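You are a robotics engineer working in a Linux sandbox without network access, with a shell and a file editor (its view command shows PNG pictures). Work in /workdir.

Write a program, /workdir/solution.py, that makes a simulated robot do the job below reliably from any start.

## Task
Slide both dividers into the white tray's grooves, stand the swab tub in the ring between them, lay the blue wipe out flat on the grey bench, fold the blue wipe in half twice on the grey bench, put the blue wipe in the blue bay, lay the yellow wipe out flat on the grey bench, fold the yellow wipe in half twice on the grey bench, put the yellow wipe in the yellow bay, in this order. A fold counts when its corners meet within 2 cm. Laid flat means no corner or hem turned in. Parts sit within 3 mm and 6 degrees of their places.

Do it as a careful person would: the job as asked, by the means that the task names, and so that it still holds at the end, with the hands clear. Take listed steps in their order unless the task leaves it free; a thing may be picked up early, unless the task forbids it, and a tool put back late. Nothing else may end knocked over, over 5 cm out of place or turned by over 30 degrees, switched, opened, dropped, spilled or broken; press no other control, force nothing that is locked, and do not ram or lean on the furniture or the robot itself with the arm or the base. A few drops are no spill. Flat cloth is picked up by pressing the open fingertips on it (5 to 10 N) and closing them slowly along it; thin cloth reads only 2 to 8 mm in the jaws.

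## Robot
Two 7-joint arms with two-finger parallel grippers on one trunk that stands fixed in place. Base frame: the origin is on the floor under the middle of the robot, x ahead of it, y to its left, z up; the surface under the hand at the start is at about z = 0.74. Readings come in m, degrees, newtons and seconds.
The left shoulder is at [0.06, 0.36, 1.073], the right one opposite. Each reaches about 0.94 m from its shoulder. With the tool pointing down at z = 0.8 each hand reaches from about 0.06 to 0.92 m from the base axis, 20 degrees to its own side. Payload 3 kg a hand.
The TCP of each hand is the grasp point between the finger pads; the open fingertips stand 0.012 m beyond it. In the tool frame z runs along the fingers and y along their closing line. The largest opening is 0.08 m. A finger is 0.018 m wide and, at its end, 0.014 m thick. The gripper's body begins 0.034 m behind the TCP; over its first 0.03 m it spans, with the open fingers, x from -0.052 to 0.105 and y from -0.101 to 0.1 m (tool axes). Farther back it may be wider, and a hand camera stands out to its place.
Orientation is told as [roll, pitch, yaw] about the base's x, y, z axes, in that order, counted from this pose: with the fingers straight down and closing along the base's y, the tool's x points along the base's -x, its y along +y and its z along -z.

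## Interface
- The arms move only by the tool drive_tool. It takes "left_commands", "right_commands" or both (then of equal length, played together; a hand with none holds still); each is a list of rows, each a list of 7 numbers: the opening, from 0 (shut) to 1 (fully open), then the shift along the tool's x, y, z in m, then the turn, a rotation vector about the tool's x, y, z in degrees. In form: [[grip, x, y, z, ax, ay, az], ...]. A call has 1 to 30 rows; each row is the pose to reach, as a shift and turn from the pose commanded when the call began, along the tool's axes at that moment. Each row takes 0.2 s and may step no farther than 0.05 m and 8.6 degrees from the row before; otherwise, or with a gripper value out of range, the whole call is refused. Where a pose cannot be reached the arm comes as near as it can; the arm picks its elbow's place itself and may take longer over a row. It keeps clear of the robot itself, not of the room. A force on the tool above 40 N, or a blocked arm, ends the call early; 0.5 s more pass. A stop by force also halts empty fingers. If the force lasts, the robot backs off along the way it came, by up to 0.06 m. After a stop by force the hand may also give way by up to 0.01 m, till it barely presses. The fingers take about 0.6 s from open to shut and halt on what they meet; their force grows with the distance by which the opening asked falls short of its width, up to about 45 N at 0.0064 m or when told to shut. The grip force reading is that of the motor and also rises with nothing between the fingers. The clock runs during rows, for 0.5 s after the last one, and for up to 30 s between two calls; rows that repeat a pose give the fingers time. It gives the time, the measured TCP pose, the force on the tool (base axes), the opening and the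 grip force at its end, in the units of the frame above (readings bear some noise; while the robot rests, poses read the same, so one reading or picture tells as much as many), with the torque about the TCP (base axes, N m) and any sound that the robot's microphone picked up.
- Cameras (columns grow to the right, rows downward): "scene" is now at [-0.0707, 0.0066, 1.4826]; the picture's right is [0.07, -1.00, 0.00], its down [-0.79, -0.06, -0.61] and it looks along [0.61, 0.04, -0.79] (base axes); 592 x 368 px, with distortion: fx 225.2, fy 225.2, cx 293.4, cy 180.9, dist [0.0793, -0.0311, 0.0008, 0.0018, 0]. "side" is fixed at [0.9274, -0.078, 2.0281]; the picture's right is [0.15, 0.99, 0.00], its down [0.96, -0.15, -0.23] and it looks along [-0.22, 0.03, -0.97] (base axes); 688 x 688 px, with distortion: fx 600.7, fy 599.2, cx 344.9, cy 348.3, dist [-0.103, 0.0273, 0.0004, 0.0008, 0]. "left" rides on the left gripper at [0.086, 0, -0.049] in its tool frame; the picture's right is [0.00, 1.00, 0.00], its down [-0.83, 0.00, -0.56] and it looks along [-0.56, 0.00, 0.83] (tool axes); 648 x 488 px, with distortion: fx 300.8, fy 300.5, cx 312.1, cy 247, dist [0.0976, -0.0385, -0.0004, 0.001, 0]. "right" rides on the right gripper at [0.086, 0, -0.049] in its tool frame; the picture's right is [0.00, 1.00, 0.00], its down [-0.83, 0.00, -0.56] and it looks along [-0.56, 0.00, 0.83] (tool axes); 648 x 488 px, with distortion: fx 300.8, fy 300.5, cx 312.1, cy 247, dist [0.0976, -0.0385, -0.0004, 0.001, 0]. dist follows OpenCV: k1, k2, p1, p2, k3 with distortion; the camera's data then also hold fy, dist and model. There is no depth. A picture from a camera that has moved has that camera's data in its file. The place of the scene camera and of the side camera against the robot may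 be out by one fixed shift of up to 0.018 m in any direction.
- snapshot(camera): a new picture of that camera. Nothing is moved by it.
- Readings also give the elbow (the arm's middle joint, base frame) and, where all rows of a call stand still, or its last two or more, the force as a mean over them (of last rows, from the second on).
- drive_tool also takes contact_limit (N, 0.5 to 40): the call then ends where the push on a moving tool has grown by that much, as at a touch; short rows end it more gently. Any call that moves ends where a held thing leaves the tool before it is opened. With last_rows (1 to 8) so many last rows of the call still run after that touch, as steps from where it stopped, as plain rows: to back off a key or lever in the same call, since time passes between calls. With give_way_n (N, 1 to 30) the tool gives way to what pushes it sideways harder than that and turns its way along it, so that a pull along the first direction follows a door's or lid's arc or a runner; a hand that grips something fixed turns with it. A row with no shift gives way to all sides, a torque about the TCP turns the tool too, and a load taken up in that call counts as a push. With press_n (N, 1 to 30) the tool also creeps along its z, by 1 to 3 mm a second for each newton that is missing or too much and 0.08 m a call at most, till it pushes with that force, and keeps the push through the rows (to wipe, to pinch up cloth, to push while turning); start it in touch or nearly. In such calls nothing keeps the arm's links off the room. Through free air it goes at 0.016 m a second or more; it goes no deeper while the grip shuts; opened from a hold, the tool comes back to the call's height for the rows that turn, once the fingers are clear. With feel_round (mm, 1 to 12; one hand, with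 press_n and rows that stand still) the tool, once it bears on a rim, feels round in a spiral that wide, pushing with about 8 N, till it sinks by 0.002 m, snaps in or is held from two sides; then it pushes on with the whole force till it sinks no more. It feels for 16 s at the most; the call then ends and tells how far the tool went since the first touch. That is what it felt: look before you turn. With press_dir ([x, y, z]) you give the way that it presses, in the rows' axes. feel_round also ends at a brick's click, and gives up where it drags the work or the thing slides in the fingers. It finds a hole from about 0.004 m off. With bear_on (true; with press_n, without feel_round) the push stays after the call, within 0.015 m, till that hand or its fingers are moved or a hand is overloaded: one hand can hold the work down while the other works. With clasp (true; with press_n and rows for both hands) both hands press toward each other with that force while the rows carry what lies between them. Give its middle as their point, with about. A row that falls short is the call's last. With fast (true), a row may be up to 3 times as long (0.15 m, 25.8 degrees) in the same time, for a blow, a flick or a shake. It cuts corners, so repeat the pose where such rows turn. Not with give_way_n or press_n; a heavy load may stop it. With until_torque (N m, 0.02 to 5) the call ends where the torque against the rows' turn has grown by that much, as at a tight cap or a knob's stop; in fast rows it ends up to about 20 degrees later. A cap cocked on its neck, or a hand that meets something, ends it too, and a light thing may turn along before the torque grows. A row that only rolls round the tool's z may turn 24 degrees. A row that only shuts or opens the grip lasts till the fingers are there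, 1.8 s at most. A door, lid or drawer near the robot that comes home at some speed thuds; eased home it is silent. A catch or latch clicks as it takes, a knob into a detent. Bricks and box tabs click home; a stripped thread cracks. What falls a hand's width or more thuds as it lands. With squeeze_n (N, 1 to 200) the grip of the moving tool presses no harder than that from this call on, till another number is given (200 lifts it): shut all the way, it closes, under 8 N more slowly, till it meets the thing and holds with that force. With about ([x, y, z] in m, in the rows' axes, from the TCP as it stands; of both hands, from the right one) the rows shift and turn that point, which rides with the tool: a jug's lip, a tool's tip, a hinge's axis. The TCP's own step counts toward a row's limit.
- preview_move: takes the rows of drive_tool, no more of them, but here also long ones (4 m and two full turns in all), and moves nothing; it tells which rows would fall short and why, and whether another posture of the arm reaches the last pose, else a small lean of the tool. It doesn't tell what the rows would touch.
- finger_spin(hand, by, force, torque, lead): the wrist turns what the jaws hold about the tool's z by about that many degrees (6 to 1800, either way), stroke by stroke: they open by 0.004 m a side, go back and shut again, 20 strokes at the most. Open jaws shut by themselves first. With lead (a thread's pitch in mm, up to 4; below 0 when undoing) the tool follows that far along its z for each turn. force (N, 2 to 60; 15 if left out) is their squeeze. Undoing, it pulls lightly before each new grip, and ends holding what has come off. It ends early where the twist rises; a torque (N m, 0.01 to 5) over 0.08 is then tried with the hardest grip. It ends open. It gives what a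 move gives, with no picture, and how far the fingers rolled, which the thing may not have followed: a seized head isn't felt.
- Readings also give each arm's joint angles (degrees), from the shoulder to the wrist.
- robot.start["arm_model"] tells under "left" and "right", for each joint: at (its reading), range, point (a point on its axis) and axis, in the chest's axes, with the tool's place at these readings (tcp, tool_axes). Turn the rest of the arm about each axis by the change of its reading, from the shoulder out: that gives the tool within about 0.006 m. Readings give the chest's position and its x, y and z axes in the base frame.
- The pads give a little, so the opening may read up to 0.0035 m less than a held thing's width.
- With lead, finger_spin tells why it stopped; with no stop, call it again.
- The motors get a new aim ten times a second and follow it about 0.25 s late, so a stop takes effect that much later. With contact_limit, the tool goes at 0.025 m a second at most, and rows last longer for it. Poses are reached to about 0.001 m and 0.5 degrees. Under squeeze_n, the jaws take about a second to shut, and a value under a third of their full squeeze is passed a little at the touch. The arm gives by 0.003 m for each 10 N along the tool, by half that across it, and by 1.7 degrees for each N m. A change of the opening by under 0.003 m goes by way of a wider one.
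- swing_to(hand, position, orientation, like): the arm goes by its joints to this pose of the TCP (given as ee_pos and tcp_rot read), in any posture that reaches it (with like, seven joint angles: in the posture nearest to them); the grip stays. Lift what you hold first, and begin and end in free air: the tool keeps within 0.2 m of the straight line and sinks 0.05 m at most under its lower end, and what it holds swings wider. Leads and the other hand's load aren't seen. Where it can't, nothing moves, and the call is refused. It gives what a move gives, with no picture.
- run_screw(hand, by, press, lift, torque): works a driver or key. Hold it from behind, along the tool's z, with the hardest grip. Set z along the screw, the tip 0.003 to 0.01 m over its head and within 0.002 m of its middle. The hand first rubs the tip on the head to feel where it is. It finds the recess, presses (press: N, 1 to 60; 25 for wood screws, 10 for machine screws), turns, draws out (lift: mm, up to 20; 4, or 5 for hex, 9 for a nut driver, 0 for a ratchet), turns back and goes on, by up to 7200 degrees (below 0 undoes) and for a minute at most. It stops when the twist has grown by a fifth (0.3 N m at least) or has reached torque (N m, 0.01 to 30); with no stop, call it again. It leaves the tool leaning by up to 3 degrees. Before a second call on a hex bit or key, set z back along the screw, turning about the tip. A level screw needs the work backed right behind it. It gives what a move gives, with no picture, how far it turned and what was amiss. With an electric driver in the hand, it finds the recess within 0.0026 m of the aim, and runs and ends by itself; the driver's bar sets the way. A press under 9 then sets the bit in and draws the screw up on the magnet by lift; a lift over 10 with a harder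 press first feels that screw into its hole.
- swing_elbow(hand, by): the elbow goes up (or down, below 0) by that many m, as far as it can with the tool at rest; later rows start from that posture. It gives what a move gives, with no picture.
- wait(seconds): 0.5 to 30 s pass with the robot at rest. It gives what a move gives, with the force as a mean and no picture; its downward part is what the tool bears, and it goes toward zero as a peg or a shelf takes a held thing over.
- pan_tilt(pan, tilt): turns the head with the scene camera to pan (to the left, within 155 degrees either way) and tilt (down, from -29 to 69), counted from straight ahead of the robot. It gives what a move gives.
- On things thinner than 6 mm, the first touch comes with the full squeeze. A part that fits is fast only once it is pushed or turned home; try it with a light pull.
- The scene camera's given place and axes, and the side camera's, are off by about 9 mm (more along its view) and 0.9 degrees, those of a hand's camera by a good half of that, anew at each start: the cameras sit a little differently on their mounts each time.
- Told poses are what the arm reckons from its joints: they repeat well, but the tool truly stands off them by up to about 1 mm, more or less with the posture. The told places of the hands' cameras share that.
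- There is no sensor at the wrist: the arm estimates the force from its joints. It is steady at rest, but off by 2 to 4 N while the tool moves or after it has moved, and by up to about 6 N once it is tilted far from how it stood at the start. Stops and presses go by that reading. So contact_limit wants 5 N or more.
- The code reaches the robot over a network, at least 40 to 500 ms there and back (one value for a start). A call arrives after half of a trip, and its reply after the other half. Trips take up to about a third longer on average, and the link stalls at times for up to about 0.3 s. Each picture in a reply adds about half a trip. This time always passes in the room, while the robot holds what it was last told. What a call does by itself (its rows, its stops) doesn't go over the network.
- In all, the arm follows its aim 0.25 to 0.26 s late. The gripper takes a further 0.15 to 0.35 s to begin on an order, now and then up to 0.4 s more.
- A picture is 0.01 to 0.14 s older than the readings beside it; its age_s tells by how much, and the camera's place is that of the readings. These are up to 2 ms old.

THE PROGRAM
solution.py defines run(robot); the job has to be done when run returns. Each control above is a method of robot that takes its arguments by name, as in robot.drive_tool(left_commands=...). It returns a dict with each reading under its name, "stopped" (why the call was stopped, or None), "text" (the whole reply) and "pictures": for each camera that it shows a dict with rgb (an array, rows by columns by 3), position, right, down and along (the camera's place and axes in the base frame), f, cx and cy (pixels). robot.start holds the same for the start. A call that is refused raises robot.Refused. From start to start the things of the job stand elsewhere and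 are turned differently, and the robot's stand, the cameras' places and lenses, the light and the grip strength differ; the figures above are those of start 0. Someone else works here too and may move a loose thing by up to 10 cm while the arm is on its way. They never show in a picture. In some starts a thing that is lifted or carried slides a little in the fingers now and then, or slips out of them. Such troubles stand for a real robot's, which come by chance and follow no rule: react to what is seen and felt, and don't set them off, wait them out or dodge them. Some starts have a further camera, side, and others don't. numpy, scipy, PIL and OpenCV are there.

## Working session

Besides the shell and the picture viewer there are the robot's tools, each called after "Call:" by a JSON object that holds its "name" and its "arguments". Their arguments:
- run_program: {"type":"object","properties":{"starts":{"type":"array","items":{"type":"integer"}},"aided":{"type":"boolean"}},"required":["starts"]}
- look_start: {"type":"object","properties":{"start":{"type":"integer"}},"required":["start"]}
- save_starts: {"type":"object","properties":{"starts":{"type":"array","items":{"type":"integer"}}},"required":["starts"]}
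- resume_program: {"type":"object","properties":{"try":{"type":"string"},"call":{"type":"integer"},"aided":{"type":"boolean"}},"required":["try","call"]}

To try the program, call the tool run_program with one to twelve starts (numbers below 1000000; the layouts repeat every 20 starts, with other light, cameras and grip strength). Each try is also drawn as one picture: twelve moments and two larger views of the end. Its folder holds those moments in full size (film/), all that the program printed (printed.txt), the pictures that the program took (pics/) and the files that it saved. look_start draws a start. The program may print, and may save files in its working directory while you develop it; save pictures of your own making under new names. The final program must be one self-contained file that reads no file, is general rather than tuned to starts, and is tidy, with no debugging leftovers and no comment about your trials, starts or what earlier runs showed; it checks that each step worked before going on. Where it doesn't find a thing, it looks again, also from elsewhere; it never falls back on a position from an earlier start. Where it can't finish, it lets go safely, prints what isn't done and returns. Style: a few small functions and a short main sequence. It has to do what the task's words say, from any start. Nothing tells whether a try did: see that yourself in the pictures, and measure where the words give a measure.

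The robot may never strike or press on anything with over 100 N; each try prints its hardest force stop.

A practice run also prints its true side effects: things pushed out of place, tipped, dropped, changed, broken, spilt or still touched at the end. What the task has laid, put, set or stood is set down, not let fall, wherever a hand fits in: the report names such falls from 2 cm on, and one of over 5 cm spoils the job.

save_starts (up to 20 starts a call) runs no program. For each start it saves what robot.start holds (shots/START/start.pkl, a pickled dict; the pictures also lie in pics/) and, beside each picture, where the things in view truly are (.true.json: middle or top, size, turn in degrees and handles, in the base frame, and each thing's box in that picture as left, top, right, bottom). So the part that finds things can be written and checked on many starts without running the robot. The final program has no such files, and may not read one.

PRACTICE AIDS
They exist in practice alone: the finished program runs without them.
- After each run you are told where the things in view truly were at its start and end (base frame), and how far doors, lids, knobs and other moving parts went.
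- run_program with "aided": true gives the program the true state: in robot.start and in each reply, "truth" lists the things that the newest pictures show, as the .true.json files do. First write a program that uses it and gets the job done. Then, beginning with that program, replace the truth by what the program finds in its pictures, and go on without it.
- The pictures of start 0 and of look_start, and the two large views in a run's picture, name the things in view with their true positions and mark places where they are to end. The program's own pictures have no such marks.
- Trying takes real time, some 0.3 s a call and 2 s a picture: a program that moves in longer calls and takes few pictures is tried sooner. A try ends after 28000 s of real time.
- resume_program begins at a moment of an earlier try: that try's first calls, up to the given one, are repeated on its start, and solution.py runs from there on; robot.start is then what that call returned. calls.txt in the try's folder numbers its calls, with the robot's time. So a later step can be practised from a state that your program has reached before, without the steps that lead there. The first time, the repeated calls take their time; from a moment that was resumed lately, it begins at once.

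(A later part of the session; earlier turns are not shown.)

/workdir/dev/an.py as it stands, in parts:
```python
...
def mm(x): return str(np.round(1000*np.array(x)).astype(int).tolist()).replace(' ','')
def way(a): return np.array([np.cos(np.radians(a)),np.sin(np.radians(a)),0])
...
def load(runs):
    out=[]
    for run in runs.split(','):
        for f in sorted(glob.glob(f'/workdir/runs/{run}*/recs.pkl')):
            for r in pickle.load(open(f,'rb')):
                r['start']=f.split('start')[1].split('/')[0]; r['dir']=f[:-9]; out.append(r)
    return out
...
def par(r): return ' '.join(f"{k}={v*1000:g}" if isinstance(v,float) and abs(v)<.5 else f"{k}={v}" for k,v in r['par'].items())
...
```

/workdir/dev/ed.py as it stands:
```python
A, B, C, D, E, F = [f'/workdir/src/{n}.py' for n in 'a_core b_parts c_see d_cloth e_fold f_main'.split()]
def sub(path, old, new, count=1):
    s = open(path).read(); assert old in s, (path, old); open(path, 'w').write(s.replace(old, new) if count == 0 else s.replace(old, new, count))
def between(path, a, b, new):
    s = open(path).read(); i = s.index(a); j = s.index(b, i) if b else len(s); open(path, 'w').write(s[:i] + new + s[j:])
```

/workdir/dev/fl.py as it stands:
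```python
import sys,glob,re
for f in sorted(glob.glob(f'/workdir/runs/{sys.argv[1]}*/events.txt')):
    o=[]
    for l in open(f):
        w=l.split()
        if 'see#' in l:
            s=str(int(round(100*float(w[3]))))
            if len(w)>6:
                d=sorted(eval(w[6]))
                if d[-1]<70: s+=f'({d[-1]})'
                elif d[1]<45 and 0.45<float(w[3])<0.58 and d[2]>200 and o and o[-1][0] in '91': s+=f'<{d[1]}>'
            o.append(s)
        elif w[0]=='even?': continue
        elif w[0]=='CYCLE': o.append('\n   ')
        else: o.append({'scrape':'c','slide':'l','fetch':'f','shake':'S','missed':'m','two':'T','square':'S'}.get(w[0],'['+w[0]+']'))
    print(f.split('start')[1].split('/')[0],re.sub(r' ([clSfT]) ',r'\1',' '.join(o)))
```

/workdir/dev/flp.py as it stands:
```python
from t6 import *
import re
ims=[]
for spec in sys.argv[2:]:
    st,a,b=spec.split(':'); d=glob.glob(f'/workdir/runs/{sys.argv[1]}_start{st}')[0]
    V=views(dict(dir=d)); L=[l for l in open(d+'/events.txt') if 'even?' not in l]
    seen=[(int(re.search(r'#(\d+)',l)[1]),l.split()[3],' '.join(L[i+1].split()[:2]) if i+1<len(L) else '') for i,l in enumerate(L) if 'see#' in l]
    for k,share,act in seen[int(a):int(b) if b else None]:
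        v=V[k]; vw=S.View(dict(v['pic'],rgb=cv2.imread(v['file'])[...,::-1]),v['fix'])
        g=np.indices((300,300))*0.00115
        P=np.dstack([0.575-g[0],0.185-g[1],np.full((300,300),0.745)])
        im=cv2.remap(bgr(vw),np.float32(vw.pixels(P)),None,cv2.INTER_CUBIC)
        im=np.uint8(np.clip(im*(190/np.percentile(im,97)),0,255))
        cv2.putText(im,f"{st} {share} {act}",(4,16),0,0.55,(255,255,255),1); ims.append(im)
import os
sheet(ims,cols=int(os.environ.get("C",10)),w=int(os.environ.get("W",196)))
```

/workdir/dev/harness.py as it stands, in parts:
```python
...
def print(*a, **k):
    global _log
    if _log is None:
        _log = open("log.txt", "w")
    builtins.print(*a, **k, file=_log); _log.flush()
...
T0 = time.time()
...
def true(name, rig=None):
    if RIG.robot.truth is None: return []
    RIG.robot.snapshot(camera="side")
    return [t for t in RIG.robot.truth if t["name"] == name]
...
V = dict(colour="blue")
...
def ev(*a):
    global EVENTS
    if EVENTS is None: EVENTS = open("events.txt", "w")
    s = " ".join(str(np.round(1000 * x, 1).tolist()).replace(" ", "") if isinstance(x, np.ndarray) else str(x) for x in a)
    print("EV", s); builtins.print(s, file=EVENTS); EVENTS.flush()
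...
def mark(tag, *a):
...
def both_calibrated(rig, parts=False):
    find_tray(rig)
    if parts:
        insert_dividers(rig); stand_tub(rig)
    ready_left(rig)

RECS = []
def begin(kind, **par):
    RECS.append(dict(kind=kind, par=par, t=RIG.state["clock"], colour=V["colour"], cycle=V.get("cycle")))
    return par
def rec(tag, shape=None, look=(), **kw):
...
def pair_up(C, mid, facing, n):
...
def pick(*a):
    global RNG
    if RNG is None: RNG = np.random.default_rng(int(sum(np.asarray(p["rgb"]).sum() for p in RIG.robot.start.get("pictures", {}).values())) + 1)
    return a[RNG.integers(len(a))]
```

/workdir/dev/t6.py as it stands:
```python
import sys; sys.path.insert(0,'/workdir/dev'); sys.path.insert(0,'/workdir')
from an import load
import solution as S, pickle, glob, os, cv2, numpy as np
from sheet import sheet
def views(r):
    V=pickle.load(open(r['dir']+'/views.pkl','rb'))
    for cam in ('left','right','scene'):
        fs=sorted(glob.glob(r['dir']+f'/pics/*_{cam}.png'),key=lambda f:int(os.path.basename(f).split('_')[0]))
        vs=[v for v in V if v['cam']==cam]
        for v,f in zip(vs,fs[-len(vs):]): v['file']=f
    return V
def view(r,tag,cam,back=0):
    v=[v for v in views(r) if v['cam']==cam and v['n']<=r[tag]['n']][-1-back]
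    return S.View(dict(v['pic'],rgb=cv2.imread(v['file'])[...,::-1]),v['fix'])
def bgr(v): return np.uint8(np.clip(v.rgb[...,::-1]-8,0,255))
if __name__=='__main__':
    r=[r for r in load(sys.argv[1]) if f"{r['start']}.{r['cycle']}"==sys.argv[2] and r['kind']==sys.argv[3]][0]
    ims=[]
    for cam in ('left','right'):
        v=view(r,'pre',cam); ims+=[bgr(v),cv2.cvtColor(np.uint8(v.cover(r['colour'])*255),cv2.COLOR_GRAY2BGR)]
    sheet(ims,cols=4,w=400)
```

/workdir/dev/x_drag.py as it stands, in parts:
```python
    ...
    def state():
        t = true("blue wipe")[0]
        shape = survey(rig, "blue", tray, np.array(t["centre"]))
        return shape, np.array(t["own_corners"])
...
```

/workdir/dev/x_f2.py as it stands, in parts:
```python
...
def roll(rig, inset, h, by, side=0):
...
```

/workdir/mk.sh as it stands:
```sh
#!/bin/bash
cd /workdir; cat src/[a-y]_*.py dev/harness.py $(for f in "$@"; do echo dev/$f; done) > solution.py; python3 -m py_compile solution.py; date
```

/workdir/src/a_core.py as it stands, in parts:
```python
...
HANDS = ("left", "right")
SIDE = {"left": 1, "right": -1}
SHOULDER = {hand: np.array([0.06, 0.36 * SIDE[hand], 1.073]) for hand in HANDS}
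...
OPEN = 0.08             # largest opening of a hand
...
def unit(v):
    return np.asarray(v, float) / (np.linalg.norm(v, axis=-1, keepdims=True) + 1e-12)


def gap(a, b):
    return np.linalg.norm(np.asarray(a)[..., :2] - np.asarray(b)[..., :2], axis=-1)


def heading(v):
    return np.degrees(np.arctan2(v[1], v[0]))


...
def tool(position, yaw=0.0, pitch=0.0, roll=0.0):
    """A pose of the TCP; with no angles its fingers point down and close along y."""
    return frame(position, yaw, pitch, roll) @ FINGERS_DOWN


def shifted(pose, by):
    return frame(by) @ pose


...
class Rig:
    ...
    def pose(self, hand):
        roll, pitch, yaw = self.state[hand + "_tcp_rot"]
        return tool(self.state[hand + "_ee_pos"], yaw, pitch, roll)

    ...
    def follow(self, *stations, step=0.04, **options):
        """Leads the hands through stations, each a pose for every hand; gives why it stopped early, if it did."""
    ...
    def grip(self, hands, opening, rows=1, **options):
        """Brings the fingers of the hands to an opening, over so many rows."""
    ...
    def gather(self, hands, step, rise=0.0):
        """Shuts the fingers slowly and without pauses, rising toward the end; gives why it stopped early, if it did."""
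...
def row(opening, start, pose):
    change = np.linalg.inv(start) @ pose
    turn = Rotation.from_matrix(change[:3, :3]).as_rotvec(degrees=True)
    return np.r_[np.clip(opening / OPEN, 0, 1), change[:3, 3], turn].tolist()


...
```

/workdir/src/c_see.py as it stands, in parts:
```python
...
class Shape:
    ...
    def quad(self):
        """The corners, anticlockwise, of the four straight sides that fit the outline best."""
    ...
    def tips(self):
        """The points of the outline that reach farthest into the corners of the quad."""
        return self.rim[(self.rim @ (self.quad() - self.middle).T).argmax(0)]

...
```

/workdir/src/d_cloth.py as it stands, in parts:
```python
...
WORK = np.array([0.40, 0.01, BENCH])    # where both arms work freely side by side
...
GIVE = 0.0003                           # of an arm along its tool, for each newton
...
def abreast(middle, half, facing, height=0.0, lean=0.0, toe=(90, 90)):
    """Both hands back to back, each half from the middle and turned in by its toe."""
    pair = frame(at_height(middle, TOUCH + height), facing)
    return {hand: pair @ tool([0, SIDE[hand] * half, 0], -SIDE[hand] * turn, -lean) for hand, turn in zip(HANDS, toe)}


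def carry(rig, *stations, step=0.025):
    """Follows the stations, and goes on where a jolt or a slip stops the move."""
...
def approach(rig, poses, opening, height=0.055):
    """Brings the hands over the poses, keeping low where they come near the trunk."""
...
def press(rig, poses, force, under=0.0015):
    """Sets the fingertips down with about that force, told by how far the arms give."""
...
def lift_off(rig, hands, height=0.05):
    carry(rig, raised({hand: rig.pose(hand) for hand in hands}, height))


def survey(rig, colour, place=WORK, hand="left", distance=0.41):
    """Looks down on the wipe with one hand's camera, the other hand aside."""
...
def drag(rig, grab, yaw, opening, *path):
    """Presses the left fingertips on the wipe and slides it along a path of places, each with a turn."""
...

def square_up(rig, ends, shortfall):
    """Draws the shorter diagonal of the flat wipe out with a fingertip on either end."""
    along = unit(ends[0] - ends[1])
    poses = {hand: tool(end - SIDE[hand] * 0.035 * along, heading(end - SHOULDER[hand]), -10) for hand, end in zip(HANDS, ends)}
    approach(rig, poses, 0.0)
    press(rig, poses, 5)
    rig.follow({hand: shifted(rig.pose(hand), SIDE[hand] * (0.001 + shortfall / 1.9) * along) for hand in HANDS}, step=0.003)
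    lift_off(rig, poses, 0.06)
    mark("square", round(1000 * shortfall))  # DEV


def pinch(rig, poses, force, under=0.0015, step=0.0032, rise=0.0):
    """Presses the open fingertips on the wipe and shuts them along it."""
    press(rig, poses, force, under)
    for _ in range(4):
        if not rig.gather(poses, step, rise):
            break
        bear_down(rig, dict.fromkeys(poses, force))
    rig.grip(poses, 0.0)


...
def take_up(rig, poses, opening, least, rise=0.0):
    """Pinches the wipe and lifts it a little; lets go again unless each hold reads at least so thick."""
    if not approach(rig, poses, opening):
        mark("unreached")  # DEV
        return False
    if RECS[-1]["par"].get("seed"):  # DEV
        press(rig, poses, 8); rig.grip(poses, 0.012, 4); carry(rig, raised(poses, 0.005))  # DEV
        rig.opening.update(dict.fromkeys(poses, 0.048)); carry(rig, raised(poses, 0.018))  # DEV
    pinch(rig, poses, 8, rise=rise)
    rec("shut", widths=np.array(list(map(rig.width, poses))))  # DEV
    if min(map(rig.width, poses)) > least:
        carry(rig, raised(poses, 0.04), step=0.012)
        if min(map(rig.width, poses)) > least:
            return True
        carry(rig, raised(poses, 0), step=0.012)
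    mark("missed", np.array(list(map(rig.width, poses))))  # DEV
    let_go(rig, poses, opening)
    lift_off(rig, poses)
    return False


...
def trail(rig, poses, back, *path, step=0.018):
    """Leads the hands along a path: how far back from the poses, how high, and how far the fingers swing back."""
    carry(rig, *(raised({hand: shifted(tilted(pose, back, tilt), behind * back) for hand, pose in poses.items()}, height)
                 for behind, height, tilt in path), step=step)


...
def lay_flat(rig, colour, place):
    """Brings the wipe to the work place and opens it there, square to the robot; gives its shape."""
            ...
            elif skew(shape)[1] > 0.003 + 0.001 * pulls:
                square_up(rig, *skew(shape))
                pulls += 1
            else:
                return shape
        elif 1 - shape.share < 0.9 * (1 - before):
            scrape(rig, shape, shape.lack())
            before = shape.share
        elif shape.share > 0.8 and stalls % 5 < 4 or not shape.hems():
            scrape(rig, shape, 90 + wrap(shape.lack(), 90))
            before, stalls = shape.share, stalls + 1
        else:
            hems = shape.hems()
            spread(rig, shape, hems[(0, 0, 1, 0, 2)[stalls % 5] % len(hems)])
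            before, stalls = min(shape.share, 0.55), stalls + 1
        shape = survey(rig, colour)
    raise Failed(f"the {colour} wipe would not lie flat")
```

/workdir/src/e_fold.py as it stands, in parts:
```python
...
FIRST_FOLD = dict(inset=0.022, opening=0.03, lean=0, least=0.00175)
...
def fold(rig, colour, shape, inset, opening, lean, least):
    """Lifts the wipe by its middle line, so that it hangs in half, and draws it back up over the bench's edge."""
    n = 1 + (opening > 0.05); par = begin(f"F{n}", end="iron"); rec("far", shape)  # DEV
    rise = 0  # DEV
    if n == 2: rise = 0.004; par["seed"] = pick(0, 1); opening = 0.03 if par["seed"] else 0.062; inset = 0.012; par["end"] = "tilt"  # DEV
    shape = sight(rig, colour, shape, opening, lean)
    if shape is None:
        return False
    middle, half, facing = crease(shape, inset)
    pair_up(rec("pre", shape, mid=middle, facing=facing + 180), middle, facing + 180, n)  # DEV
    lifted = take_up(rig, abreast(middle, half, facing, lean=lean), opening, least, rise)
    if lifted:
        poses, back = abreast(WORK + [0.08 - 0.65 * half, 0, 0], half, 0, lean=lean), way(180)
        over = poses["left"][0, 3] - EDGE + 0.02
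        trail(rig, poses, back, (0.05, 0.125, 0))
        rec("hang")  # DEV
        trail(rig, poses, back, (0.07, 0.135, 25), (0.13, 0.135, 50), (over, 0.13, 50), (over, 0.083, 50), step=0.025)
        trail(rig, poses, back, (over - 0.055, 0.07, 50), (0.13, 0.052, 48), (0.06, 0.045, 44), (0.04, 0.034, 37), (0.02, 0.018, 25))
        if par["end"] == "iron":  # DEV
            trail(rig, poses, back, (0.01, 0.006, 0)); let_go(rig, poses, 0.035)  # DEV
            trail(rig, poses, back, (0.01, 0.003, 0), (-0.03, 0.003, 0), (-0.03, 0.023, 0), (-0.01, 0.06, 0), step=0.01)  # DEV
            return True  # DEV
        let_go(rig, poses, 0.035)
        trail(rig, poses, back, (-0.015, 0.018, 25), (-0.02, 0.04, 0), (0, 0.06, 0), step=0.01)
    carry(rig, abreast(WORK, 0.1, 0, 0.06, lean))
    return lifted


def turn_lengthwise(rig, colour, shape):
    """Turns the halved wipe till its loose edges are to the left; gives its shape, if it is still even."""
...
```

```bash
cd /workdir/dev; python3 - <<'E'
from an import *
rows=[]
for r in load('051'):
    if r['kind']=='P' and 'held' in r and r['order'] and r['par']['op']>0.05 and r['n']<6:
        s=r['pre']; d=way(s['facing']); o=r['order']; sign=np.array([1,1,-1,-1])
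        L0=((s['C'][o]-s['mid'])@d)*sign; L1=((r['held']['C'][o]-s['mid'])@d)*sign; g=L0-L1
        rows.append(((r['par']['force'],r['par']['inset']),f"{'*' if r['n']>2 else ''}{mm((L0[1]-L0[2]-L0[0]+L0[3])/2)}:{mm([g[0]-g[1],g[3]-g[2]])}"))
for k in sorted(set(a for a,b in rows)): print(k,' '.join(sorted(b for a,b in rows if a==k)))
E
grep -v "see#" ../runs/059_start192/events.txt | sed -n 10,40p | tr '\n' ';' | tr -s ' '; C=6 W=260 python3 flp.py 059 192:10:22
```

```text
(4, 0.004) -1:[2,-2] 2:[1,-2]
(4, 0.017) *4:[0,2] -3:[-1,5] -4:[-1,5] 0:[-4,0] 4:[5,6]
(9, 0.004) *9:[0,3] -2:[-1,0] -5:[2,5] -7:[1,2] 9:[1,0]
(9, 0.017) *-4:[1,5] *1:[8,1] *5:[-2,0] -1:[1,-1] -2:[0,2] -2:[0,5] -4:[5,7] -5:[0,3] 11:[2,3] 2:[5,0] 5:[0,1] 6:[1,2]
(18, 0.004) *-5:[1,0] *-6:[0,2] *-7:[1,-2] -1:[1,-1] -4:[1,-5] -9:[7,0] 6:[-1,2]
(18, 0.017) *-2:[12,0] *-4:[-3,0] *1:[-2,0] *7:[-1,7] -3:[0,-2]
two [2.9,2.3];two [3.2,2.2];two [2.8,1.8];scrape 172; even? 0 0.94 [238,233,240,235] 7 10;square 16; even? 0 0.961 [239,241,240,238] 9 13;scrape 180; even? 0 0.959 [237,242,238,240] 9 12;scrape 90; even? 0 0.966 [239,241,238,243] 11 13;scrape 268; even? 0 0.965 [241,237,241,240] 9 11;scrape 90; even? 0 0.965 [239,240,239,242] 11 13;scrape 89; even? 0 0.967 [237,243,240,242] 13 17;missed [0.0,6.2];two [0.0,6.2];scrape 232; even? 0 0.877 [237,210,237,209] 11 5;scrape 359; even? 0 0.96 [238,238,243,239] 9 12;scrape 453; even? 0 0.977 [238,243,242,243] 9 12;scrape 89; even? 0 0.967 [238,240,240,244] 9 11;scrape 88; even? 0 0.967 [237,242,239,244] 11 14;scrape 88; even? 0 0.965 [237,242,241,241] 10 13;
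```

View /workdir/v/a.png

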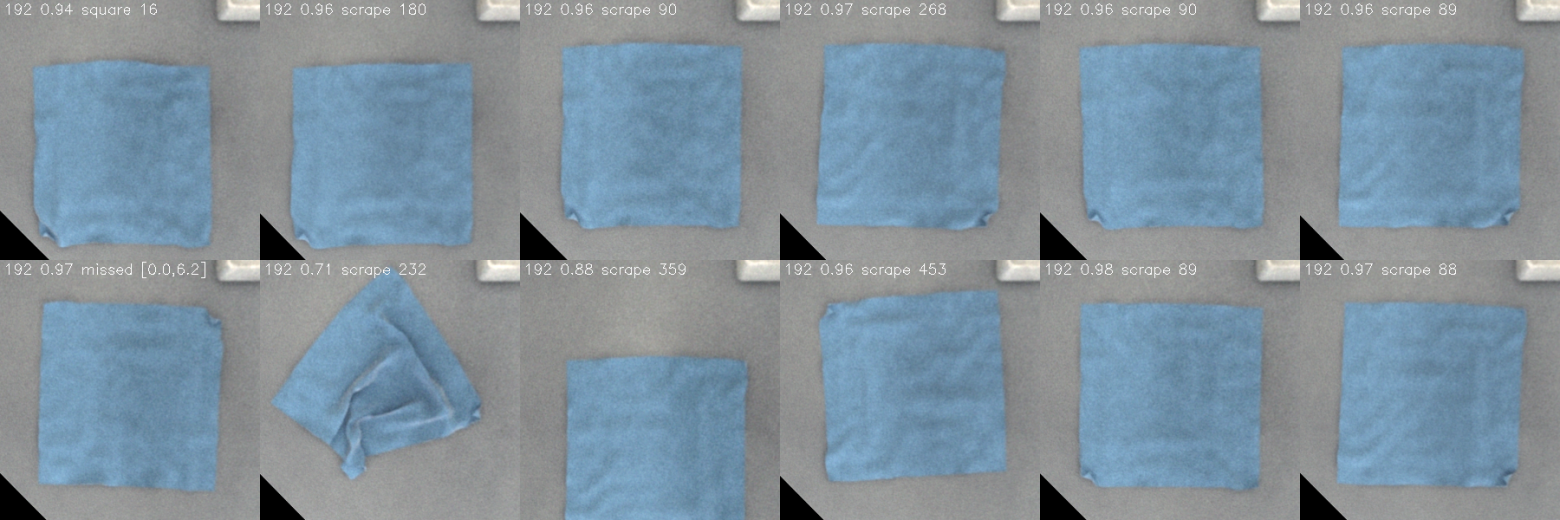

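```bash
cd /workdir/dev; PYTHONPATH=. python3 - <<'E'
from ed import *
between(D,'def square_up(','def pinch(','''def astride(ends, inset):
    """A pose for each hand on a diagonal, inside its end, and the way from the right to the left one."""
    along = unit(ends[0] - ends[1])
    return {hand: tool(end - SIDE[hand] * inset * along, heading(end - SHOULDER[hand]), -10) for hand, end in zip(HANDS, ends)}, along


def apart(poses, by):
    return {hand: shifted(pose, SIDE[hand] * by) for hand, pose in poses.items()}


def square_up(rig, ends, shortfall):
    """Draws the shorter diagonal of the flat wipe out with a fingertip on either end."""
    poses, along = astride(ends, 0.035)
    approach(rig, poses, 0.0)
    press(rig, poses, 5)
    rig.follow(apart({hand: rig.pose(hand) for hand in HANDS}, (0.001 + shortfall / 1.9) * along), step=0.003)
    lift_off(rig, poses, 0.06)
    mark("square", round(1000 * shortfall))  # DEV


def stroke(rig, shape):
    """Strokes the bluntest corner of the wipe outward while the other hand holds the wipe down."""
    ends = np.roll(shape.quad(), -gap(shape.quad(), shape.tips()).argmax(), 0)[::2]
    hand, other = HANDS if ends[0, 1] > ends[1, 1] else HANDS[::-1]
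    poses, along = astride(ends[::SIDE[hand]], 0.055)
    approach(rig, poses, 0.0)
    press(rig, {other: poses[other]}, 5)
    trail(rig, {hand: poses[hand]}, SIDE[hand] * along, (0, 0.02, 0), (0, 0.002, 0), (0.065, 0.002, 0), step=0.006)
    lift_off(rig, poses, 0.06)
    mark("stroke")  # DEV


''')
sub(D,'''        elif shape.share > 0.8 and stalls % 5 < 4''','''        elif shape.share > 0.93 and stalls % 2:
            stroke(rig, shape)
            stalls += 1
        elif shape.share > 0.8 and stalls % 5 < 4''')
between(D,'    if RECS[-1]["par"].get("seed")','    pinch(rig, poses, 8, rise','')
sub(E,'par["seed"] = pick(0, 1); opening = 0.03 if par["seed"] else 0.062;','opening = 0.062;')
sub('fl.py',"'two':'T'","'two':'T','stroke':'K'")
E
cat > x_p4.py <<'E'

def script(rig, plan, rows):
    cmd = {}
    for hand, pts in plan.items():
        f, wd, z = np.transpose(pts)
        cmd[hand + "_commands"] = [row(np.interp(k / rows, f, wd), rig.pose(hand), shifted(rig.pose(hand), [0, 0.0002 * (k % 2), np.interp(k / rows, f, z)])) for k in range(1, rows + 1)]
        rig.opening[hand] = wd[-1]
    rig.state = rig.robot.drive_tool(**cmd)
def experiment(rig):
    V["limit"] = 1100
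    both_calibrated(rig)
    for V["cycle"], colour in enumerate(("blue", "yellow")):
        V["colour"] = colour; ev("CYCLE")
        shape = lay_flat(rig, colour, np.array(true(colour + " wipe")[0]["centre"]))
        for k in range(3):
            done = fold(rig, colour, shape, **dict(FIRST_FOLD, opening=0.03 + 0.004 * k))
            shape = survey(rig, colour); rec("post", shape)
            if done: break
        shape = turn_lengthwise(rig, colour, shape)
        for n, at in enumerate([0, 0.06125, -0.06125] if shape else []):
            if time.time() - T0 > 1150: return
            p = begin("P", op=pick(0.058, 0.063), force=pick(6, 18), lean=pick(2, 9), style=pick("s3", "s6", "fast", "soft", "lead"))
            inset = 0.006 if p["lean"] == 2 else 0.012
            C = np.array(true(colour + " wipe")[0]["own_corners"])
            far = C[:, 0].argsort(); facing = heading(C[far[2:]].sum(0) - C[far[:2]].sum(0))
            edge = C.mean(0) if not at else C[far[2:] if at > 0 else far[:2]].mean(0) - at * way(facing)
            pair_up(C, C.mean(0), facing + 180, 2)
            half = 0.061 - inset
            poses = abreast(edge - 0.061 * way(facing + 90), half, facing, lean=p["lean"])
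            RECS[-1].update(n=n, at=at, pre=dict(C=C, mid=edge, facing=facing + 180))
            approach(rig, poses, p["op"], 0.04)
            press(rig, poses, p["force"])
            t = rig.state["clock"]
            if p["style"] == "s3": rig.gather(HANDS, 0.0032, 0.002 + GIVE * p["force"])
            if p["style"] == "s6": rig.gather(HANDS, 0.006)
            if p["style"] == "lead":
                rig.grip(["right"], 0.03, 5); script(rig, {"left": [(0, p["op"], 0), (1, 0, 0)], "right": [(0, 0.03, 0), (0.5, 0, 0), (1, 0, 0)]}, 12)
            if p["style"] == "soft": rig.grip(HANDS, 0.0, squeeze_n=7); rig.grip(HANDS, 0.0)
            rig.grip(HANDS, 0.0, squeeze_n=200)
            RECS[-1]["shut"] = dict(widths=np.array(list(map(rig.width, poses))), t=rig.state["clock"] - t)
            trail(rig, poses, way(facing), (0, 0.012, 0), (-0.022, 0.02, 0), step=0.012)
            rec("far")
            trail(rig, poses, way(facing), (0.022, 0.02, 0), step=0.012)
            rec("near")
            trail(rig, poses, way(facing), (0, 0.012, 0), (0, -0.001, 0), step=0.012)
            if n == 2: rig.grip(HANDS, 0.04); lift_off(rig, poses, 0.05); break
            rig.grip(HANDS, OPEN, 6)
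            lift_off(rig, poses, 0.03)
        carry(rig, abreast(WORK, 0.1, 0, 0.06, 9))
        if colour == "blue":
            shape = survey(rig, colour)
            drag(rig, shape.middle, -20, OPEN, ((0.42, 0.25), 0), ((0.5, 0.48), 0))
E
cat > t20.py <<'E'
from an import *
import collections
rows=[]
for r in load(sys.argv[1]):
    if r['kind']=='P' and 'near' in r and r['order']:
        s=r['pre']; d=way(s['facing']); o=r['order']; sign=np.array([1,1,-1,-1])
        L0=((s['C'][o]-s['mid'])@d)*sign
        L=lambda t:((r[t]['C'][o]-r[t]['poses']['left'][:3,3])@d)*sign
        g=L0-np.r_[L('near')[:2],L('far')[2:]]
        lag=1000*np.array([g[0]-g[1],g[3]-g[2]])
        rows.append((r['par'],lag,f"{mm((L0[1]-L0[2]-L0[0]+L0[3])/2)}{'*' if r['n'] else ':'}{mm(g)}w{r['shut']['widths'][0]*1000:.1f}",r['shut']['t'],1000*np.ptp(g),r['n']))
for k in rows[0][0]:
    for v in sorted(set(r[0][k] for r in rows)):
        S=[r for r in rows if r[0][k]==v]
        print(k,v,len(S),'bad %.2f'%np.mean([r[1].max()>6 for r in S]),'lag %.1f'%np.mean([r[1].max() for r in S]),'ptp %.1f'%np.mean([r[4] for r in S]),'t %.1f'%np.mean([r[3] for r in S]))
        if k==sys.argv[2]: print('   ',' '.join(r[2] for r in sorted(S,key=lambda r:r[1].max())))
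E
cd ..; ./mk.sh x_p4.py
```

```text
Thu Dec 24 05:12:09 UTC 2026
```

Call:
{"name": "run_program", "arguments": {"starts": [179,176,177,178,181,182,183,184,186,188,192,193], "aided": true}}

```text
start 179: the program ran to its end; ended at 541 s after 270 calls; force stops 0; side effects: none; picture: runs/060_start179/film.png
truly, at the start (base frame, m): red divider middle [0.856, -0.302, 0.774], turned -94.0 degrees; red divider middle [0.9, -0.304, 0.774], turned -94.0 degrees; swab tub middle [0.778, -0.076, 0.785], turned 59.0 degrees; blue wipe middle [0.726, 0.387, 0.759], its own corners [[0.653, 0.433, 0.741], [0.658, 0.363, 0.742], [0.727, 0.284, 0.741], [0.804, 0.454, 0.745]], 32% lying open; grey bench top [0.62, 0.052, 0.74], turned -90.0 degrees; blue bay top [0.64, -0.187, 0.744], turned 180.0 degrees; yellow wipe middle [0.739, 0.124, 0.756], its own corners [[0.76, 0.081, 0.742], [0.793, 0.202, 0.741], [0.725, 0.229, 0.741], [0.666, 0.033, 0.743]], 37% lying open; yellow bay top [0.64, -0.409, 0.744], turned 180.0 degrees; white tray middle [0.64, -0.298, 0.762], turned 180.0 degrees; black slotted rest middle [0.878, -0.303, 0.75], turned -94.0 degrees
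truly, at the end (base frame, m): red divider middle [0.856, -0.302, 0.774], turned -94.0 degrees; red divider middle [0.9, -0.304, 0.774], turned -94.0 degrees; swab tub middle [0.778, -0.076, 0.785], turned 59.0 degrees; blue wipe middle [0.493, 0.478, 0.744], its own corners [[0.374, 0.537, 0.743], [0.377, 0.537, 0.741], [0.621, 0.525, 0.741], [0.611, 0.535, 0.746]], 48% lying open; grey bench top [0.62, 0.052, 0.74], turned -90.0 degrees; blue bay top [0.64, -0.187, 0.744], turned 180.0 degrees; yellow wipe middle [0.403, 0.021, 0.745], its own corners [[0.317, 0.072, 0.744], [0.307, 0.065, 0.741], [0.478, 0.104, 0.741], [0.488, 0.104, 0.745]], 42% lying open; yellow bay top [0.64, -0.409, 0.744], turned 180.0 degrees; white tray middle [0.64, -0.298, 0.762], turned 180.0 degrees
real 1140 elbows [0.4829, -0.37]

start 176: the program ran to its end; ended at 515 s after 256 calls; force stops 1, the hardest at 40 N; side effects: none; picture: runs/060_start176/film.png
truly, at the start (base frame, m): red divider middle [0.796, -0.301, 0.774], turned -90.0 degrees; red divider middle [0.84, -0.301, 0.774], turned -90.0 degrees; swab tub middle [0.855, -0.048, 0.785], turned -7.0 degrees; blue wipe middle [0.686, 0.396, 0.759], its own corners [[0.643, 0.464, 0.741], [0.614, 0.391, 0.741], [0.625, 0.317, 0.741], [0.797, 0.415, 0.744]], 33% lying open; grey bench top [0.62, 0.052, 0.74], turned -90.0 degrees; blue bay top [0.64, -0.187, 0.744], turned 180.0 degrees; yellow wipe middle [0.732, 0.106, 0.754], its own corners [[0.76, 0.086, 0.741], [0.786, 0.18, 0.743], [0.654, 0.189, 0.741], [0.687, -0.017, 0.743]], 40% lying open; yellow bay top [0.64, -0.409, 0.744], turned 180.0 degrees; white tray middle [0.64, -0.298, 0.762], turned 180.0 degrees; black slotted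 rest middle [0.818, -0.301, 0.75], turned -90.0 degrees
truly, at the end (base frame, m): red divider middle [0.796, -0.301, 0.774], turned -90.0 degrees; red divider middle [0.84, -0.301, 0.774], turned -90.0 degrees; swab tub middle [0.855, -0.048, 0.785], turned -7.0 degrees; blue wipe middle [0.513, 0.476, 0.746], its own corners [[0.621, 0.543, 0.744], [0.395, 0.503, 0.744], [0.387, 0.499, 0.741], [0.618, 0.544, 0.741]], 44% lying open; grey bench top [0.62, 0.052, 0.74], turned -90.0 degrees; blue bay top [0.64, -0.187, 0.744], turned 180.0 degrees; yellow wipe middle [0.392, 0.009, 0.745], its own corners [[0.284, 0.055, 0.743], [0.287, 0.053, 0.741], [0.478, 0.08, 0.743], [0.478, 0.082, 0.745]], 42% lying open; yellow bay top [0.64, -0.409, 0.744], turned 180.0 degrees; white tray middle [0.64, -0.298, 0.762], turned 180.0 degrees
real 1072 elbows [0.447, -0.3639]

start 177: the program ran to its end; ended at 489 s after 244 calls; force stops 0; side effects: none; picture: runs/060_start177/film.png
truly, at the start (base frame, m): red divider middle [0.856, -0.325, 0.774], turned -53.0 degrees; red divider middle [0.891, -0.299, 0.774], turned -53.0 degrees; swab tub middle [0.793, -0.125, 0.785], turned 86.0 degrees; blue wipe middle [0.652, 0.39, 0.758], its own corners [[0.584, 0.457, 0.741], [0.569, 0.367, 0.741], [0.661, 0.302, 0.743], [0.733, 0.456, 0.745]], 33% lying open; grey bench top [0.62, 0.052, 0.74], turned -90.0 degrees; blue bay top [0.64, -0.187, 0.744], turned 180.0 degrees; yellow wipe middle [0.72, 0.12, 0.757], its own corners [[0.754, 0.069, 0.743], [0.795, 0.185, 0.758], [0.707, 0.203, 0.741], [0.666, 0.018, 0.744]], 37% lying open; yellow bay top [0.64, -0.409, 0.744], turned 180.0 degrees; white tray middle [0.64, -0.298, 0.762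], turned 180.0 degrees; black slotted rest middle [0.873, -0.312, 0.75], turned -53.0 degrees
truly, at the end (base frame, m): red divider middle [0.856, -0.325, 0.774], turned -53.0 degrees; red divider middle [0.891, -0.299, 0.774], turned -53.0 degrees; swab tub middle [0.793, -0.125, 0.785], turned 86.0 degrees; blue wipe middle [0.505, 0.479, 0.745], its own corners [[0.615, 0.536, 0.741], [0.615, 0.534, 0.745], [0.401, 0.535, 0.743], [0.394, 0.531, 0.741]], 44% lying open; grey bench top [0.62, 0.052, 0.74], turned -90.0 degrees; blue bay top [0.64, -0.187, 0.744], turned 180.0 degrees; yellow wipe middle [0.399, 0.007, 0.745], its own corners [[0.303, 0.064, 0.747], [0.306, 0.064, 0.741], [0.507, 0.055, 0.742], [0.506, 0.055, 0.745]], 41% lying open; yellow bay top [0.64, -0.409, 0.744], turned 180.0 degrees; white tray middle [0.64, -0.298, 0.762], turned 180.0 degrees
real 984 elbows [0.4692, -0.3628]

start 178: the program ran to its end; ended at 477 s after 255 calls; force stops 0; side effects: none; picture: runs/060_start178/film.png
truly, at the start (base frame, m): red divider middle [0.795, -0.219, 0.774], turned -106.0 degrees; red divider middle [0.838, -0.232, 0.774], turned -106.0 degrees; swab tub middle [0.768, -0.033, 0.785], turned 166.0 degrees; blue wipe middle [0.593, 0.392, 0.759], its own corners [[0.52, 0.401, 0.741], [0.545, 0.333, 0.741], [0.597, 0.306, 0.741], [0.656, 0.477, 0.746]], 32% lying open; grey bench top [0.62, 0.052, 0.74], turned -90.0 degrees; blue bay top [0.64, -0.187, 0.744], turned 180.0 degrees; yellow wipe middle [0.724, 0.104, 0.756], its own corners [[0.761, 0.054, 0.742], [0.811, 0.145, 0.77], [0.66, 0.213, 0.741], [0.656, 0.001, 0.744]], 41% lying open; yellow bay top [0.64, -0.409, 0.744], turned 180.0 degrees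; white tray middle [0.64, -0.298, 0.762], turned 180.0 degrees; black slotted rest middle [0.816, -0.225, 0.75], turned -106.0 degrees
truly, at the end (base frame, m): red divider middle [0.795, -0.219, 0.774], turned -106.0 degrees; red divider middle [0.838, -0.232, 0.774], turned -106.0 degrees; swab tub middle [0.768, -0.033, 0.785], turned 166.0 degrees; blue wipe middle [0.498, 0.478, 0.744], its own corners [[0.606, 0.549, 0.745], [0.374, 0.507, 0.744], [0.372, 0.508, 0.741], [0.605, 0.549, 0.741]], 45% lying open; grey bench top [0.62, 0.052, 0.74], turned -90.0 degrees; blue bay top [0.64, -0.187, 0.744], turned 180.0 degrees; yellow wipe middle [0.41, 0.01, 0.745], its own corners [[0.306, 0.069, 0.747], [0.308, 0.067, 0.741], [0.52, 0.061, 0.742], [0.51, 0.065, 0.746]], 43% lying open; yellow bay top [0.64, -0.409, 0.744], turned 180.0 degrees; white tray middle [0.64, -0.298, 0.762], turned 180.0 degrees; black slotted rest middle [0.816, -0.225, 0.75], turned -106.0 degrees
real 987 elbows [0.4552, -0.366]

start 181: the program ran to its end; ended at 512 s after 241 calls; force stops 0; side effects: none; picture: runs/060_start181/film.png
truly, at the start (base frame, m): red divider middle [0.843, -0.231, 0.774], turned -113.0 degrees; red divider middle [0.883, -0.248, 0.774], turned -113.0 degrees; swab tub middle [0.779, -0.055, 0.785], turned -73.0 degrees; blue wipe middle [0.677, 0.401, 0.758], its own corners [[0.597, 0.415, 0.741], [0.633, 0.354, 0.741], [0.696, 0.306, 0.741], [0.733, 0.494, 0.746]], 33% lying open; grey bench top [0.62, 0.052, 0.74], turned -90.0 degrees; blue bay top [0.64, -0.187, 0.744], turned 180.0 degrees; yellow wipe middle [0.753, 0.086, 0.755], its own corners [[0.783, 0.037, 0.743], [0.818, 0.166, 0.741], [0.717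, 0.175, 0.741], [0.715, -0.03, 0.746]], 39% lying open; yellow bay top [0.64, -0.409, 0.744], turned 180.0 degrees; white tray middle [0.64, -0.298, 0.762], turned 180.0 degrees; black slotted rest middle [0.863, -0.239, 0.75], turned -113.0 degrees
truly, at the end (base frame, m): red divider middle [0.843, -0.231, 0.774], turned -113.0 degrees; red divider middle [0.883, -0.248, 0.774], turned -113.0 degrees; swab tub middle [0.779, -0.055, 0.785], turned -73.0 degrees; blue wipe middle [0.49, 0.473, 0.744], its own corners [[0.571, 0.57, 0.741], [0.572, 0.569, 0.743], [0.365, 0.469, 0.744], [0.368, 0.47, 0.741]], 45% lying open; grey bench top [0.62, 0.052, 0.74], turned -90.0 degrees; blue bay top [0.64, -0.187, 0.744], turned 180.0 degrees; yellow wipe middle [0.399, 0.02, 0.746], its own corners [[0.299, 0.055, 0.743], [0.29, 0.047, 0.741], [0.488, 0.092, 0.742], [0.485, 0.092, 0.746]], 39% lying open; yellow bay top [0.64, -0.409, 0.744], turned 180.0 degrees; white tray middle [0.64, -0.298, 0.762], turned 180.0 degrees
real 1077 elbows [0.4599, -0.362]

start 182: the program ran to its end; ended at 467 s after 251 calls; force stops 0; side effects: none; picture: runs/060_start182/film.png
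truly, at the start (base frame, m): red divider middle [0.787, -0.265, 0.774], turned -75.0 degrees; red divider middle [0.83, -0.254, 0.774], turned -75.0 degrees; swab tub middle [0.857, -0.039, 0.785], turned -138.0 degrees; blue wipe middle [0.616, 0.391, 0.757], its own corners [[0.575, 0.424, 0.741], [0.547, 0.365, 0.759], [0.615, 0.264, 0.741], [0.724, 0.431, 0.746]], 37% lying open; grey bench top [0.62, 0.052, 0.74], turned -90.0 degrees; blue bay top [0.64, -0.187, 0.744], turned 180.0 degrees; yellow wipe middle [0.771, 0.077, 0.754], its own corners [[0.806, 0.043, 0.742], [0.837, 0.151, 0.751], [0.709, 0.172, 0.741], [0.714, -0.045, 0.744]], 46% lying open; yellow bay top [0.64, -0.409, 0.744], turned 180.0 degrees; white tray middle [0.64, -0.298, 0.762], turned 180.0 degrees; black slotted rest middle [0.809, -0.259, 0.75], turned -75.0 degrees
truly, at the end (base frame, m): red divider middle [0.787, -0.265, 0.774], turned -75.0 degrees; red divider middle [0.83, -0.254, 0.774], turned -75.0 degrees; swab tub middle [0.857, -0.039, 0.785], turned -138.0 degrees; blue wipe middle [0.496, 0.481, 0.745], its own corners [[0.383, 0.537, 0.741], [0.602, 0.536, 0.741], [0.605, 0.538, 0.743], [0.39, 0.538, 0.747]], 45% lying open; grey bench top [0.62, 0.052, 0.74], turned -90.0 degrees; blue bay top [0.64, -0.187, 0.744], turned 180.0 degrees; yellow wipe middle [0.398, 0.012, 0.745], its own corners [[0.285, 0.06, 0.744], [0.288, 0.058, 0.741], [0.495, 0.079, 0.742], [0.504, 0.077, 0.745]], 45% lying open; yellow bay top [0.64, -0.409, 0.744], turned 180.0 degrees; white tray middle [0.64, -0.298, 0.762], turned 180.0 degrees; black slotted rest middle [0.809, -0.259, 0.75], turned -75.0 degrees
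real 1018 elbows [0.4761, -0.3611]

start 183: the program ran to its end; ended at 438 s after 240 calls; force stops 0; side effects: none; picture: runs/060_start183/film.png
truly, at the start (base frame, m): red divider middle [0.795, -0.312, 0.774], turned -96.0 degrees; red divider middle [0.838, -0.316, 0.774], turned -96.0 degrees; swab tub middle [0.788, -0.166, 0.785], turned 70.0 degrees; blue wipe middle [0.693, 0.393, 0.76], its own corners [[0.632, 0.452, 0.741], [0.615, 0.366, 0.741], [0.679, 0.309, 0.741], [0.775, 0.453, 0.745]], 32% lying open; grey bench top [0.62, 0.052, 0.74], turned -90.0 degrees; blue bay top [0.64, -0.187, 0.744], turned 180.0 degrees; yellow wipe middle [0.723, 0.1, 0.756], its own corners [[0.755, 0.063, 0.741], [0.803, 0.145, 0.779], [0.685, 0.211, 0.741], [0.63, 0.009, 0.743]], 42% lying open; yellow bay top [0.64, -0.409, 0.744], turned 180.0 degrees; white tray middle [0.64, -0.298, 0.762], turned 180.0 degrees; black slotted rest middle [0.816, -0.314, 0.75], turned -96.0 degrees
truly, at the end (base frame, m): red divider middle [0.795, -0.312, 0.774], turned -96.0 degrees; red divider middle [0.838, -0.316, 0.774], turned -96.0 degrees; swab tub middle [0.788, -0.166, 0.785], turned 70.0 degrees; blue wipe middle [0.492, 0.462, 0.745], its own corners [[0.607, 0.507, 0.743], [0.377, 0.501, 0.743], [0.381, 0.508, 0.741], [0.605, 0.504, 0.741]], 42% lying open; grey bench top [0.62, 0.052, 0.74], turned -90.0 degrees; blue bay top [0.64, -0.187, 0.744], turned 180.0 degrees; yellow wipe middle [0.392, 0.003, 0.745], its own corners [[0.29, 0.067, 0.743], [0.288, 0.062, 0.741], [0.499, 0.049, 0.743], [0.498, 0.054, 0.744]], 42% lying open; yellow bay top [0.64, -0.409, 0.744], turned 180.0 degrees; white tray middle [0.64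, -0.298, 0.762], turned 180.0 degrees
real 971 elbows [0.4309, -0.3628]

start 184: the program ran to its end; ended at 504 s after 249 calls; force stops 0; side effects: none; picture: runs/060_start184/film.png
truly, at the start (base frame, m): red divider middle [0.839, -0.273, 0.774], turned -86.0 degrees; red divider middle [0.883, -0.27, 0.774], turned -86.0 degrees; swab tub middle [0.773, -0.015, 0.785], turned -66.0 degrees; blue wipe middle [0.641, 0.398, 0.76], its own corners [[0.567, 0.417, 0.742], [0.586, 0.33, 0.741], [0.659, 0.294, 0.741], [0.713, 0.483, 0.745]], 36% lying open; grey bench top [0.62, 0.052, 0.74], turned -90.0 degrees; blue bay top [0.64, -0.187, 0.744], turned 180.0 degrees; yellow wipe middle [0.701, 0.117, 0.753], its own corners [[0.721, 0.088, 0.747], [0.755, 0.193, 0.742], [0.653, 0.213, 0.741], [0.648, -0.001, 0.743]], 42% lying open; yellow bay top [0.64, -0.409, 0.744], turned 180.0 degrees; white tray middle [0.64, -0.298, 0.762], turned 180.0 degrees; black slotted rest middle [0.861, -0.272, 0.75], turned -86.0 degrees
truly, at the end (base frame, m): red divider middle [0.839, -0.273, 0.774], turned -86.0 degrees; red divider middle [0.883, -0.27, 0.774], turned -86.0 degrees; swab tub middle [0.773, -0.015, 0.785], turned -66.0 degrees; blue wipe middle [0.493, 0.475, 0.745], its own corners [[0.604, 0.53, 0.741], [0.604, 0.528, 0.744], [0.385, 0.528, 0.742], [0.38, 0.521, 0.741]], 43% lying open; grey bench top [0.62, 0.052, 0.74], turned -90.0 degrees; blue bay top [0.64, -0.187, 0.744], turned 180.0 degrees; yellow wipe middle [0.387, 0.017, 0.746], its own corners [[0.292, 0.057, 0.745], [0.298, 0.056, 0.741], [0.468, 0.086, 0.742], [0.469, 0.087, 0.744]], 37% lying open; yellow bay top [0.64, -0.409, 0.744], turned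 180.0 degrees; white tray middle [0.64, -0.298, 0.762], turned 180.0 degrees
real 992 elbows [0.4681, -0.3621]

start 186: the program ran to its end; ended at 428 s after 239 calls; force stops 0; side effects: none; picture: runs/060_start186/film.png
truly, at the start (base frame, m): red divider middle [0.793, -0.316, 0.774], turned -111.0 degrees; red divider middle [0.834, -0.332, 0.774], turned -111.0 degrees; swab tub middle [0.868, -0.104, 0.785], turned -23.0 degrees; blue wipe middle [0.686, 0.41, 0.756], its own corners [[0.635, 0.464, 0.741], [0.609, 0.399, 0.741], [0.679, 0.289, 0.742], [0.781, 0.454, 0.745]], 35% lying open; grey bench top [0.62, 0.052, 0.74], turned -90.0 degrees; blue bay top [0.64, -0.187, 0.744], turned 180.0 degrees; yellow wipe middle [0.79, 0.094, 0.756], its own corners [[0.83, 0.068, 0.741], [0.836, 0.187, 0.741], [0.764, 0.176, 0.745], [0.741, -0.019, 0.745]], 37% lying open; yellow bay top [0.64, -0.409, 0.744], turned 180.0 degrees; white tray middle [0.64, -0.298, 0.762], turned 180.0 degrees; black slotted rest middle [0.813, -0.324, 0.75], turned -111.0 degrees
truly, at the end (base frame, m): red divider middle [0.793, -0.316, 0.774], turned -111.0 degrees; red divider middle [0.834, -0.332, 0.774], turned -111.0 degrees; swab tub middle [0.868, -0.104, 0.785], turned -23.0 degrees; blue wipe middle [0.497, 0.482, 0.745], its own corners [[0.387, 0.538, 0.746], [0.39, 0.537, 0.741], [0.613, 0.531, 0.741], [0.607, 0.533, 0.744]], 44% lying open; grey bench top [0.62, 0.052, 0.74], turned -90.0 degrees; blue bay top [0.64, -0.187, 0.744], turned 180.0 degrees; yellow wipe middle [0.413, 0.027, 0.744], its own corners [[0.307, 0.075, 0.747], [0.309, 0.075, 0.741], [0.522, 0.091, 0.742], [0.507, 0.095, 0.746]], 45% lying open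; yellow bay top [0.64, -0.409, 0.744], turned 180.0 degrees; white tray middle [0.64, -0.298, 0.762], turned 180.0 degrees
real 946 elbows [0.4621, -0.3598]

start 188: the program ran to its end; ended at 547 s after 257 calls; force stops 0; side effects: none; picture: runs/060_start188/film.png
truly, at the start (base frame, m): red divider middle [0.791, -0.253, 0.774], turned -87.0 degrees; red divider middle [0.835, -0.251, 0.774], turned -87.0 degrees; swab tub middle [0.765, 0.014, 0.785], turned -134.0 degrees; blue wipe middle [0.636, 0.381, 0.758], its own corners [[0.57, 0.433, 0.741], [0.545, 0.347, 0.741], [0.638, 0.279, 0.741], [0.719, 0.454, 0.745]], 35% lying open; grey bench top [0.62, 0.052, 0.74], turned -90.0 degrees; blue bay top [0.64, -0.187, 0.744], turned 180.0 degrees; yellow wipe middle [0.729, 0.118, 0.755], its own corners [[0.767, 0.065, 0.741], [0.823, 0.164, 0.753], [0.689, 0.229, 0.741], [0.659, 0.021, 0.742]], 41% lying open; yellow bay top [0.64, -0.409, 0.744], turned 180.0 degrees; white tray middle [0.64, -0.298, 0.762], turned 180.0 degrees; black slotted rest middle [0.813, -0.252, 0.75], turned -87.0 degrees
truly, at the end (base frame, m): red divider middle [0.791, -0.253, 0.774], turned -87.0 degrees; red divider middle [0.835, -0.251, 0.774], turned -87.0 degrees; swab tub middle [0.765, 0.014, 0.785], turned -134.0 degrees; blue wipe middle [0.496, 0.478, 0.745], its own corners [[0.596, 0.557, 0.744], [0.374, 0.492, 0.744], [0.376, 0.492, 0.741], [0.595, 0.556, 0.741]], 44% lying open; grey bench top [0.62, 0.052, 0.74], turned -90.0 degrees; blue bay top [0.64, -0.187, 0.744], turned 180.0 degrees; yellow wipe middle [0.407, 0.006, 0.746], its own corners [[0.33, 0.074, 0.748], [0.327, 0.069, 0.741], [0.503, 0.064, 0.743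], [0.506, 0.063, 0.744]], 40% lying open; yellow bay top [0.64, -0.409, 0.744], turned 180.0 degrees; white tray middle [0.64, -0.298, 0.762], turned 180.0 degrees; black slotted rest middle [0.813, -0.252, 0.75], turned -87.0 degrees
real 1060 elbows [0.462, -0.3609]

start 192: the program ran to its end; ended at 419 s after 245 calls; force stops 0; side effects: none; picture: runs/060_start192/film.png
truly, at the start (base frame, m): red divider middle [0.8, -0.335, 0.774], turned -89.0 degrees; red divider middle [0.844, -0.335, 0.774], turned -89.0 degrees; swab tub middle [0.89, -0.102, 0.785], turned 155.0 degrees; blue wipe middle [0.629, 0.415, 0.758], its own corners [[0.563, 0.418, 0.741], [0.585, 0.337, 0.741], [0.665, 0.319, 0.741], [0.689, 0.509, 0.746]], 36% lying open; grey bench top [0.62, 0.052, 0.74], turned -90.0 degrees; blue bay top [0.64, -0.187, 0.744], turned 180.0 degrees; yellow wipe middle [0.722, 0.075, 0.755], its own corners [[0.782, 0.024, 0.744], [0.783, 0.16, 0.756], [0.674, 0.155, 0.741], [0.692, -0.044, 0.745]], 39% lying open; yellow bay top [0.64, -0.409, 0.744], turned 180.0 degrees; white tray middle [0.64, -0.298, 0.762], turned 180.0 degrees; black slotted rest middle [0.822, -0.335, 0.75], turned -89.0 degrees
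truly, at the end (base frame, m): red divider middle [0.8, -0.335, 0.774], turned -89.0 degrees; red divider middle [0.844, -0.335, 0.774], turned -89.0 degrees; swab tub middle [0.89, -0.102, 0.785], turned 155.0 degrees; blue wipe middle [0.493, 0.48, 0.745], its own corners [[0.597, 0.546, 0.743], [0.378, 0.528, 0.744], [0.378, 0.532, 0.741], [0.597, 0.545, 0.741]], 45% lying open; grey bench top [0.62, 0.052, 0.74], turned -90.0 degrees; blue bay top [0.64, -0.187, 0.744], turned 180.0 degrees; yellow wipe middle [0.397, 0.01, 0.746], its own corners [[0.312, 0.071, 0.743], [0.315, 0.069, 0.741], [0.49, 0.067, 0.743], [0.492, 0.066, 0.746]], 38% lying open; yellow bay top [0.64, -0.409, 0.744], turned 180.0 degrees; white tray middle [0.64, -0.298, 0.762], turned 180.0 degrees
real 934 elbows [0.468, -0.366]

start 193: the program ran to its end; ended at 552 s after 249 calls; force stops 1, the hardest at 40 N; side effects: none; picture: runs/060_start193/film.png
truly, at the start (base frame, m): red divider middle [0.806, -0.373, 0.774], turned -117.0 degrees; red divider middle [0.845, -0.394, 0.774], turned -117.0 degrees; swab tub middle [0.716, -0.089, 0.785], turned -150.0 degrees; blue wipe middle [0.717, 0.312, 0.758], its own corners [[0.645, 0.371, 0.744], [0.645, 0.277, 0.741], [0.7, 0.226, 0.743], [0.807, 0.375, 0.746]], 34% lying open; grey bench top [0.62, 0.002, 0.74], turned -90.0 degrees; blue bay top [0.64, -0.237, 0.744], turned 180.0 degrees; yellow wipe middle [0.721, 0.026, 0.756], its own corners [[0.733, -0.03, 0.741], [0.812, 0.035, 0.773], [0.68, 0.143, 0.741], [0.634, -0.059, 0.742]], 40% lying open; yellow bay top [0.64, -0.459, 0.744], turned 180.0 degrees; white tray middle [0.64, -0.348, 0.762], turned 180.0 degrees
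truly, at the end (base frame, m): red divider middle [0.806, -0.373, 0.774], turned -117.0 degrees; red divider middle [0.845, -0.394, 0.774], turned -117.0 degrees; swab tub middle [0.716, -0.089, 0.785], turned -150.0 degrees; blue wipe middle [0.5, 0.48, 0.744], its own corners [[0.612, 0.545, 0.744], [0.382, 0.519, 0.744], [0.374, 0.514, 0.741], [0.609, 0.543, 0.741]], 46% lying open; grey bench top [0.62, 0.002, 0.74], turned -90.0 degrees; blue bay top [0.64, -0.237, 0.744], turned 180.0 degrees; yellow wipe middle [0.396, 0.011, 0.746], its own corners [[0.287, 0.048, 0.746], [0.289, 0.046, 0.741], [0.482, 0.088, 0.741], [0.488, 0.087, 0.744]], 42% lying open; yellow bay top [0.64, -0.459, 0.744], turned 180.0 degrees; white tray middle [0.64, -0.348, 0.762], turned 180.0 degrees
real 1053 elbows [0.4331, -0.377]
```

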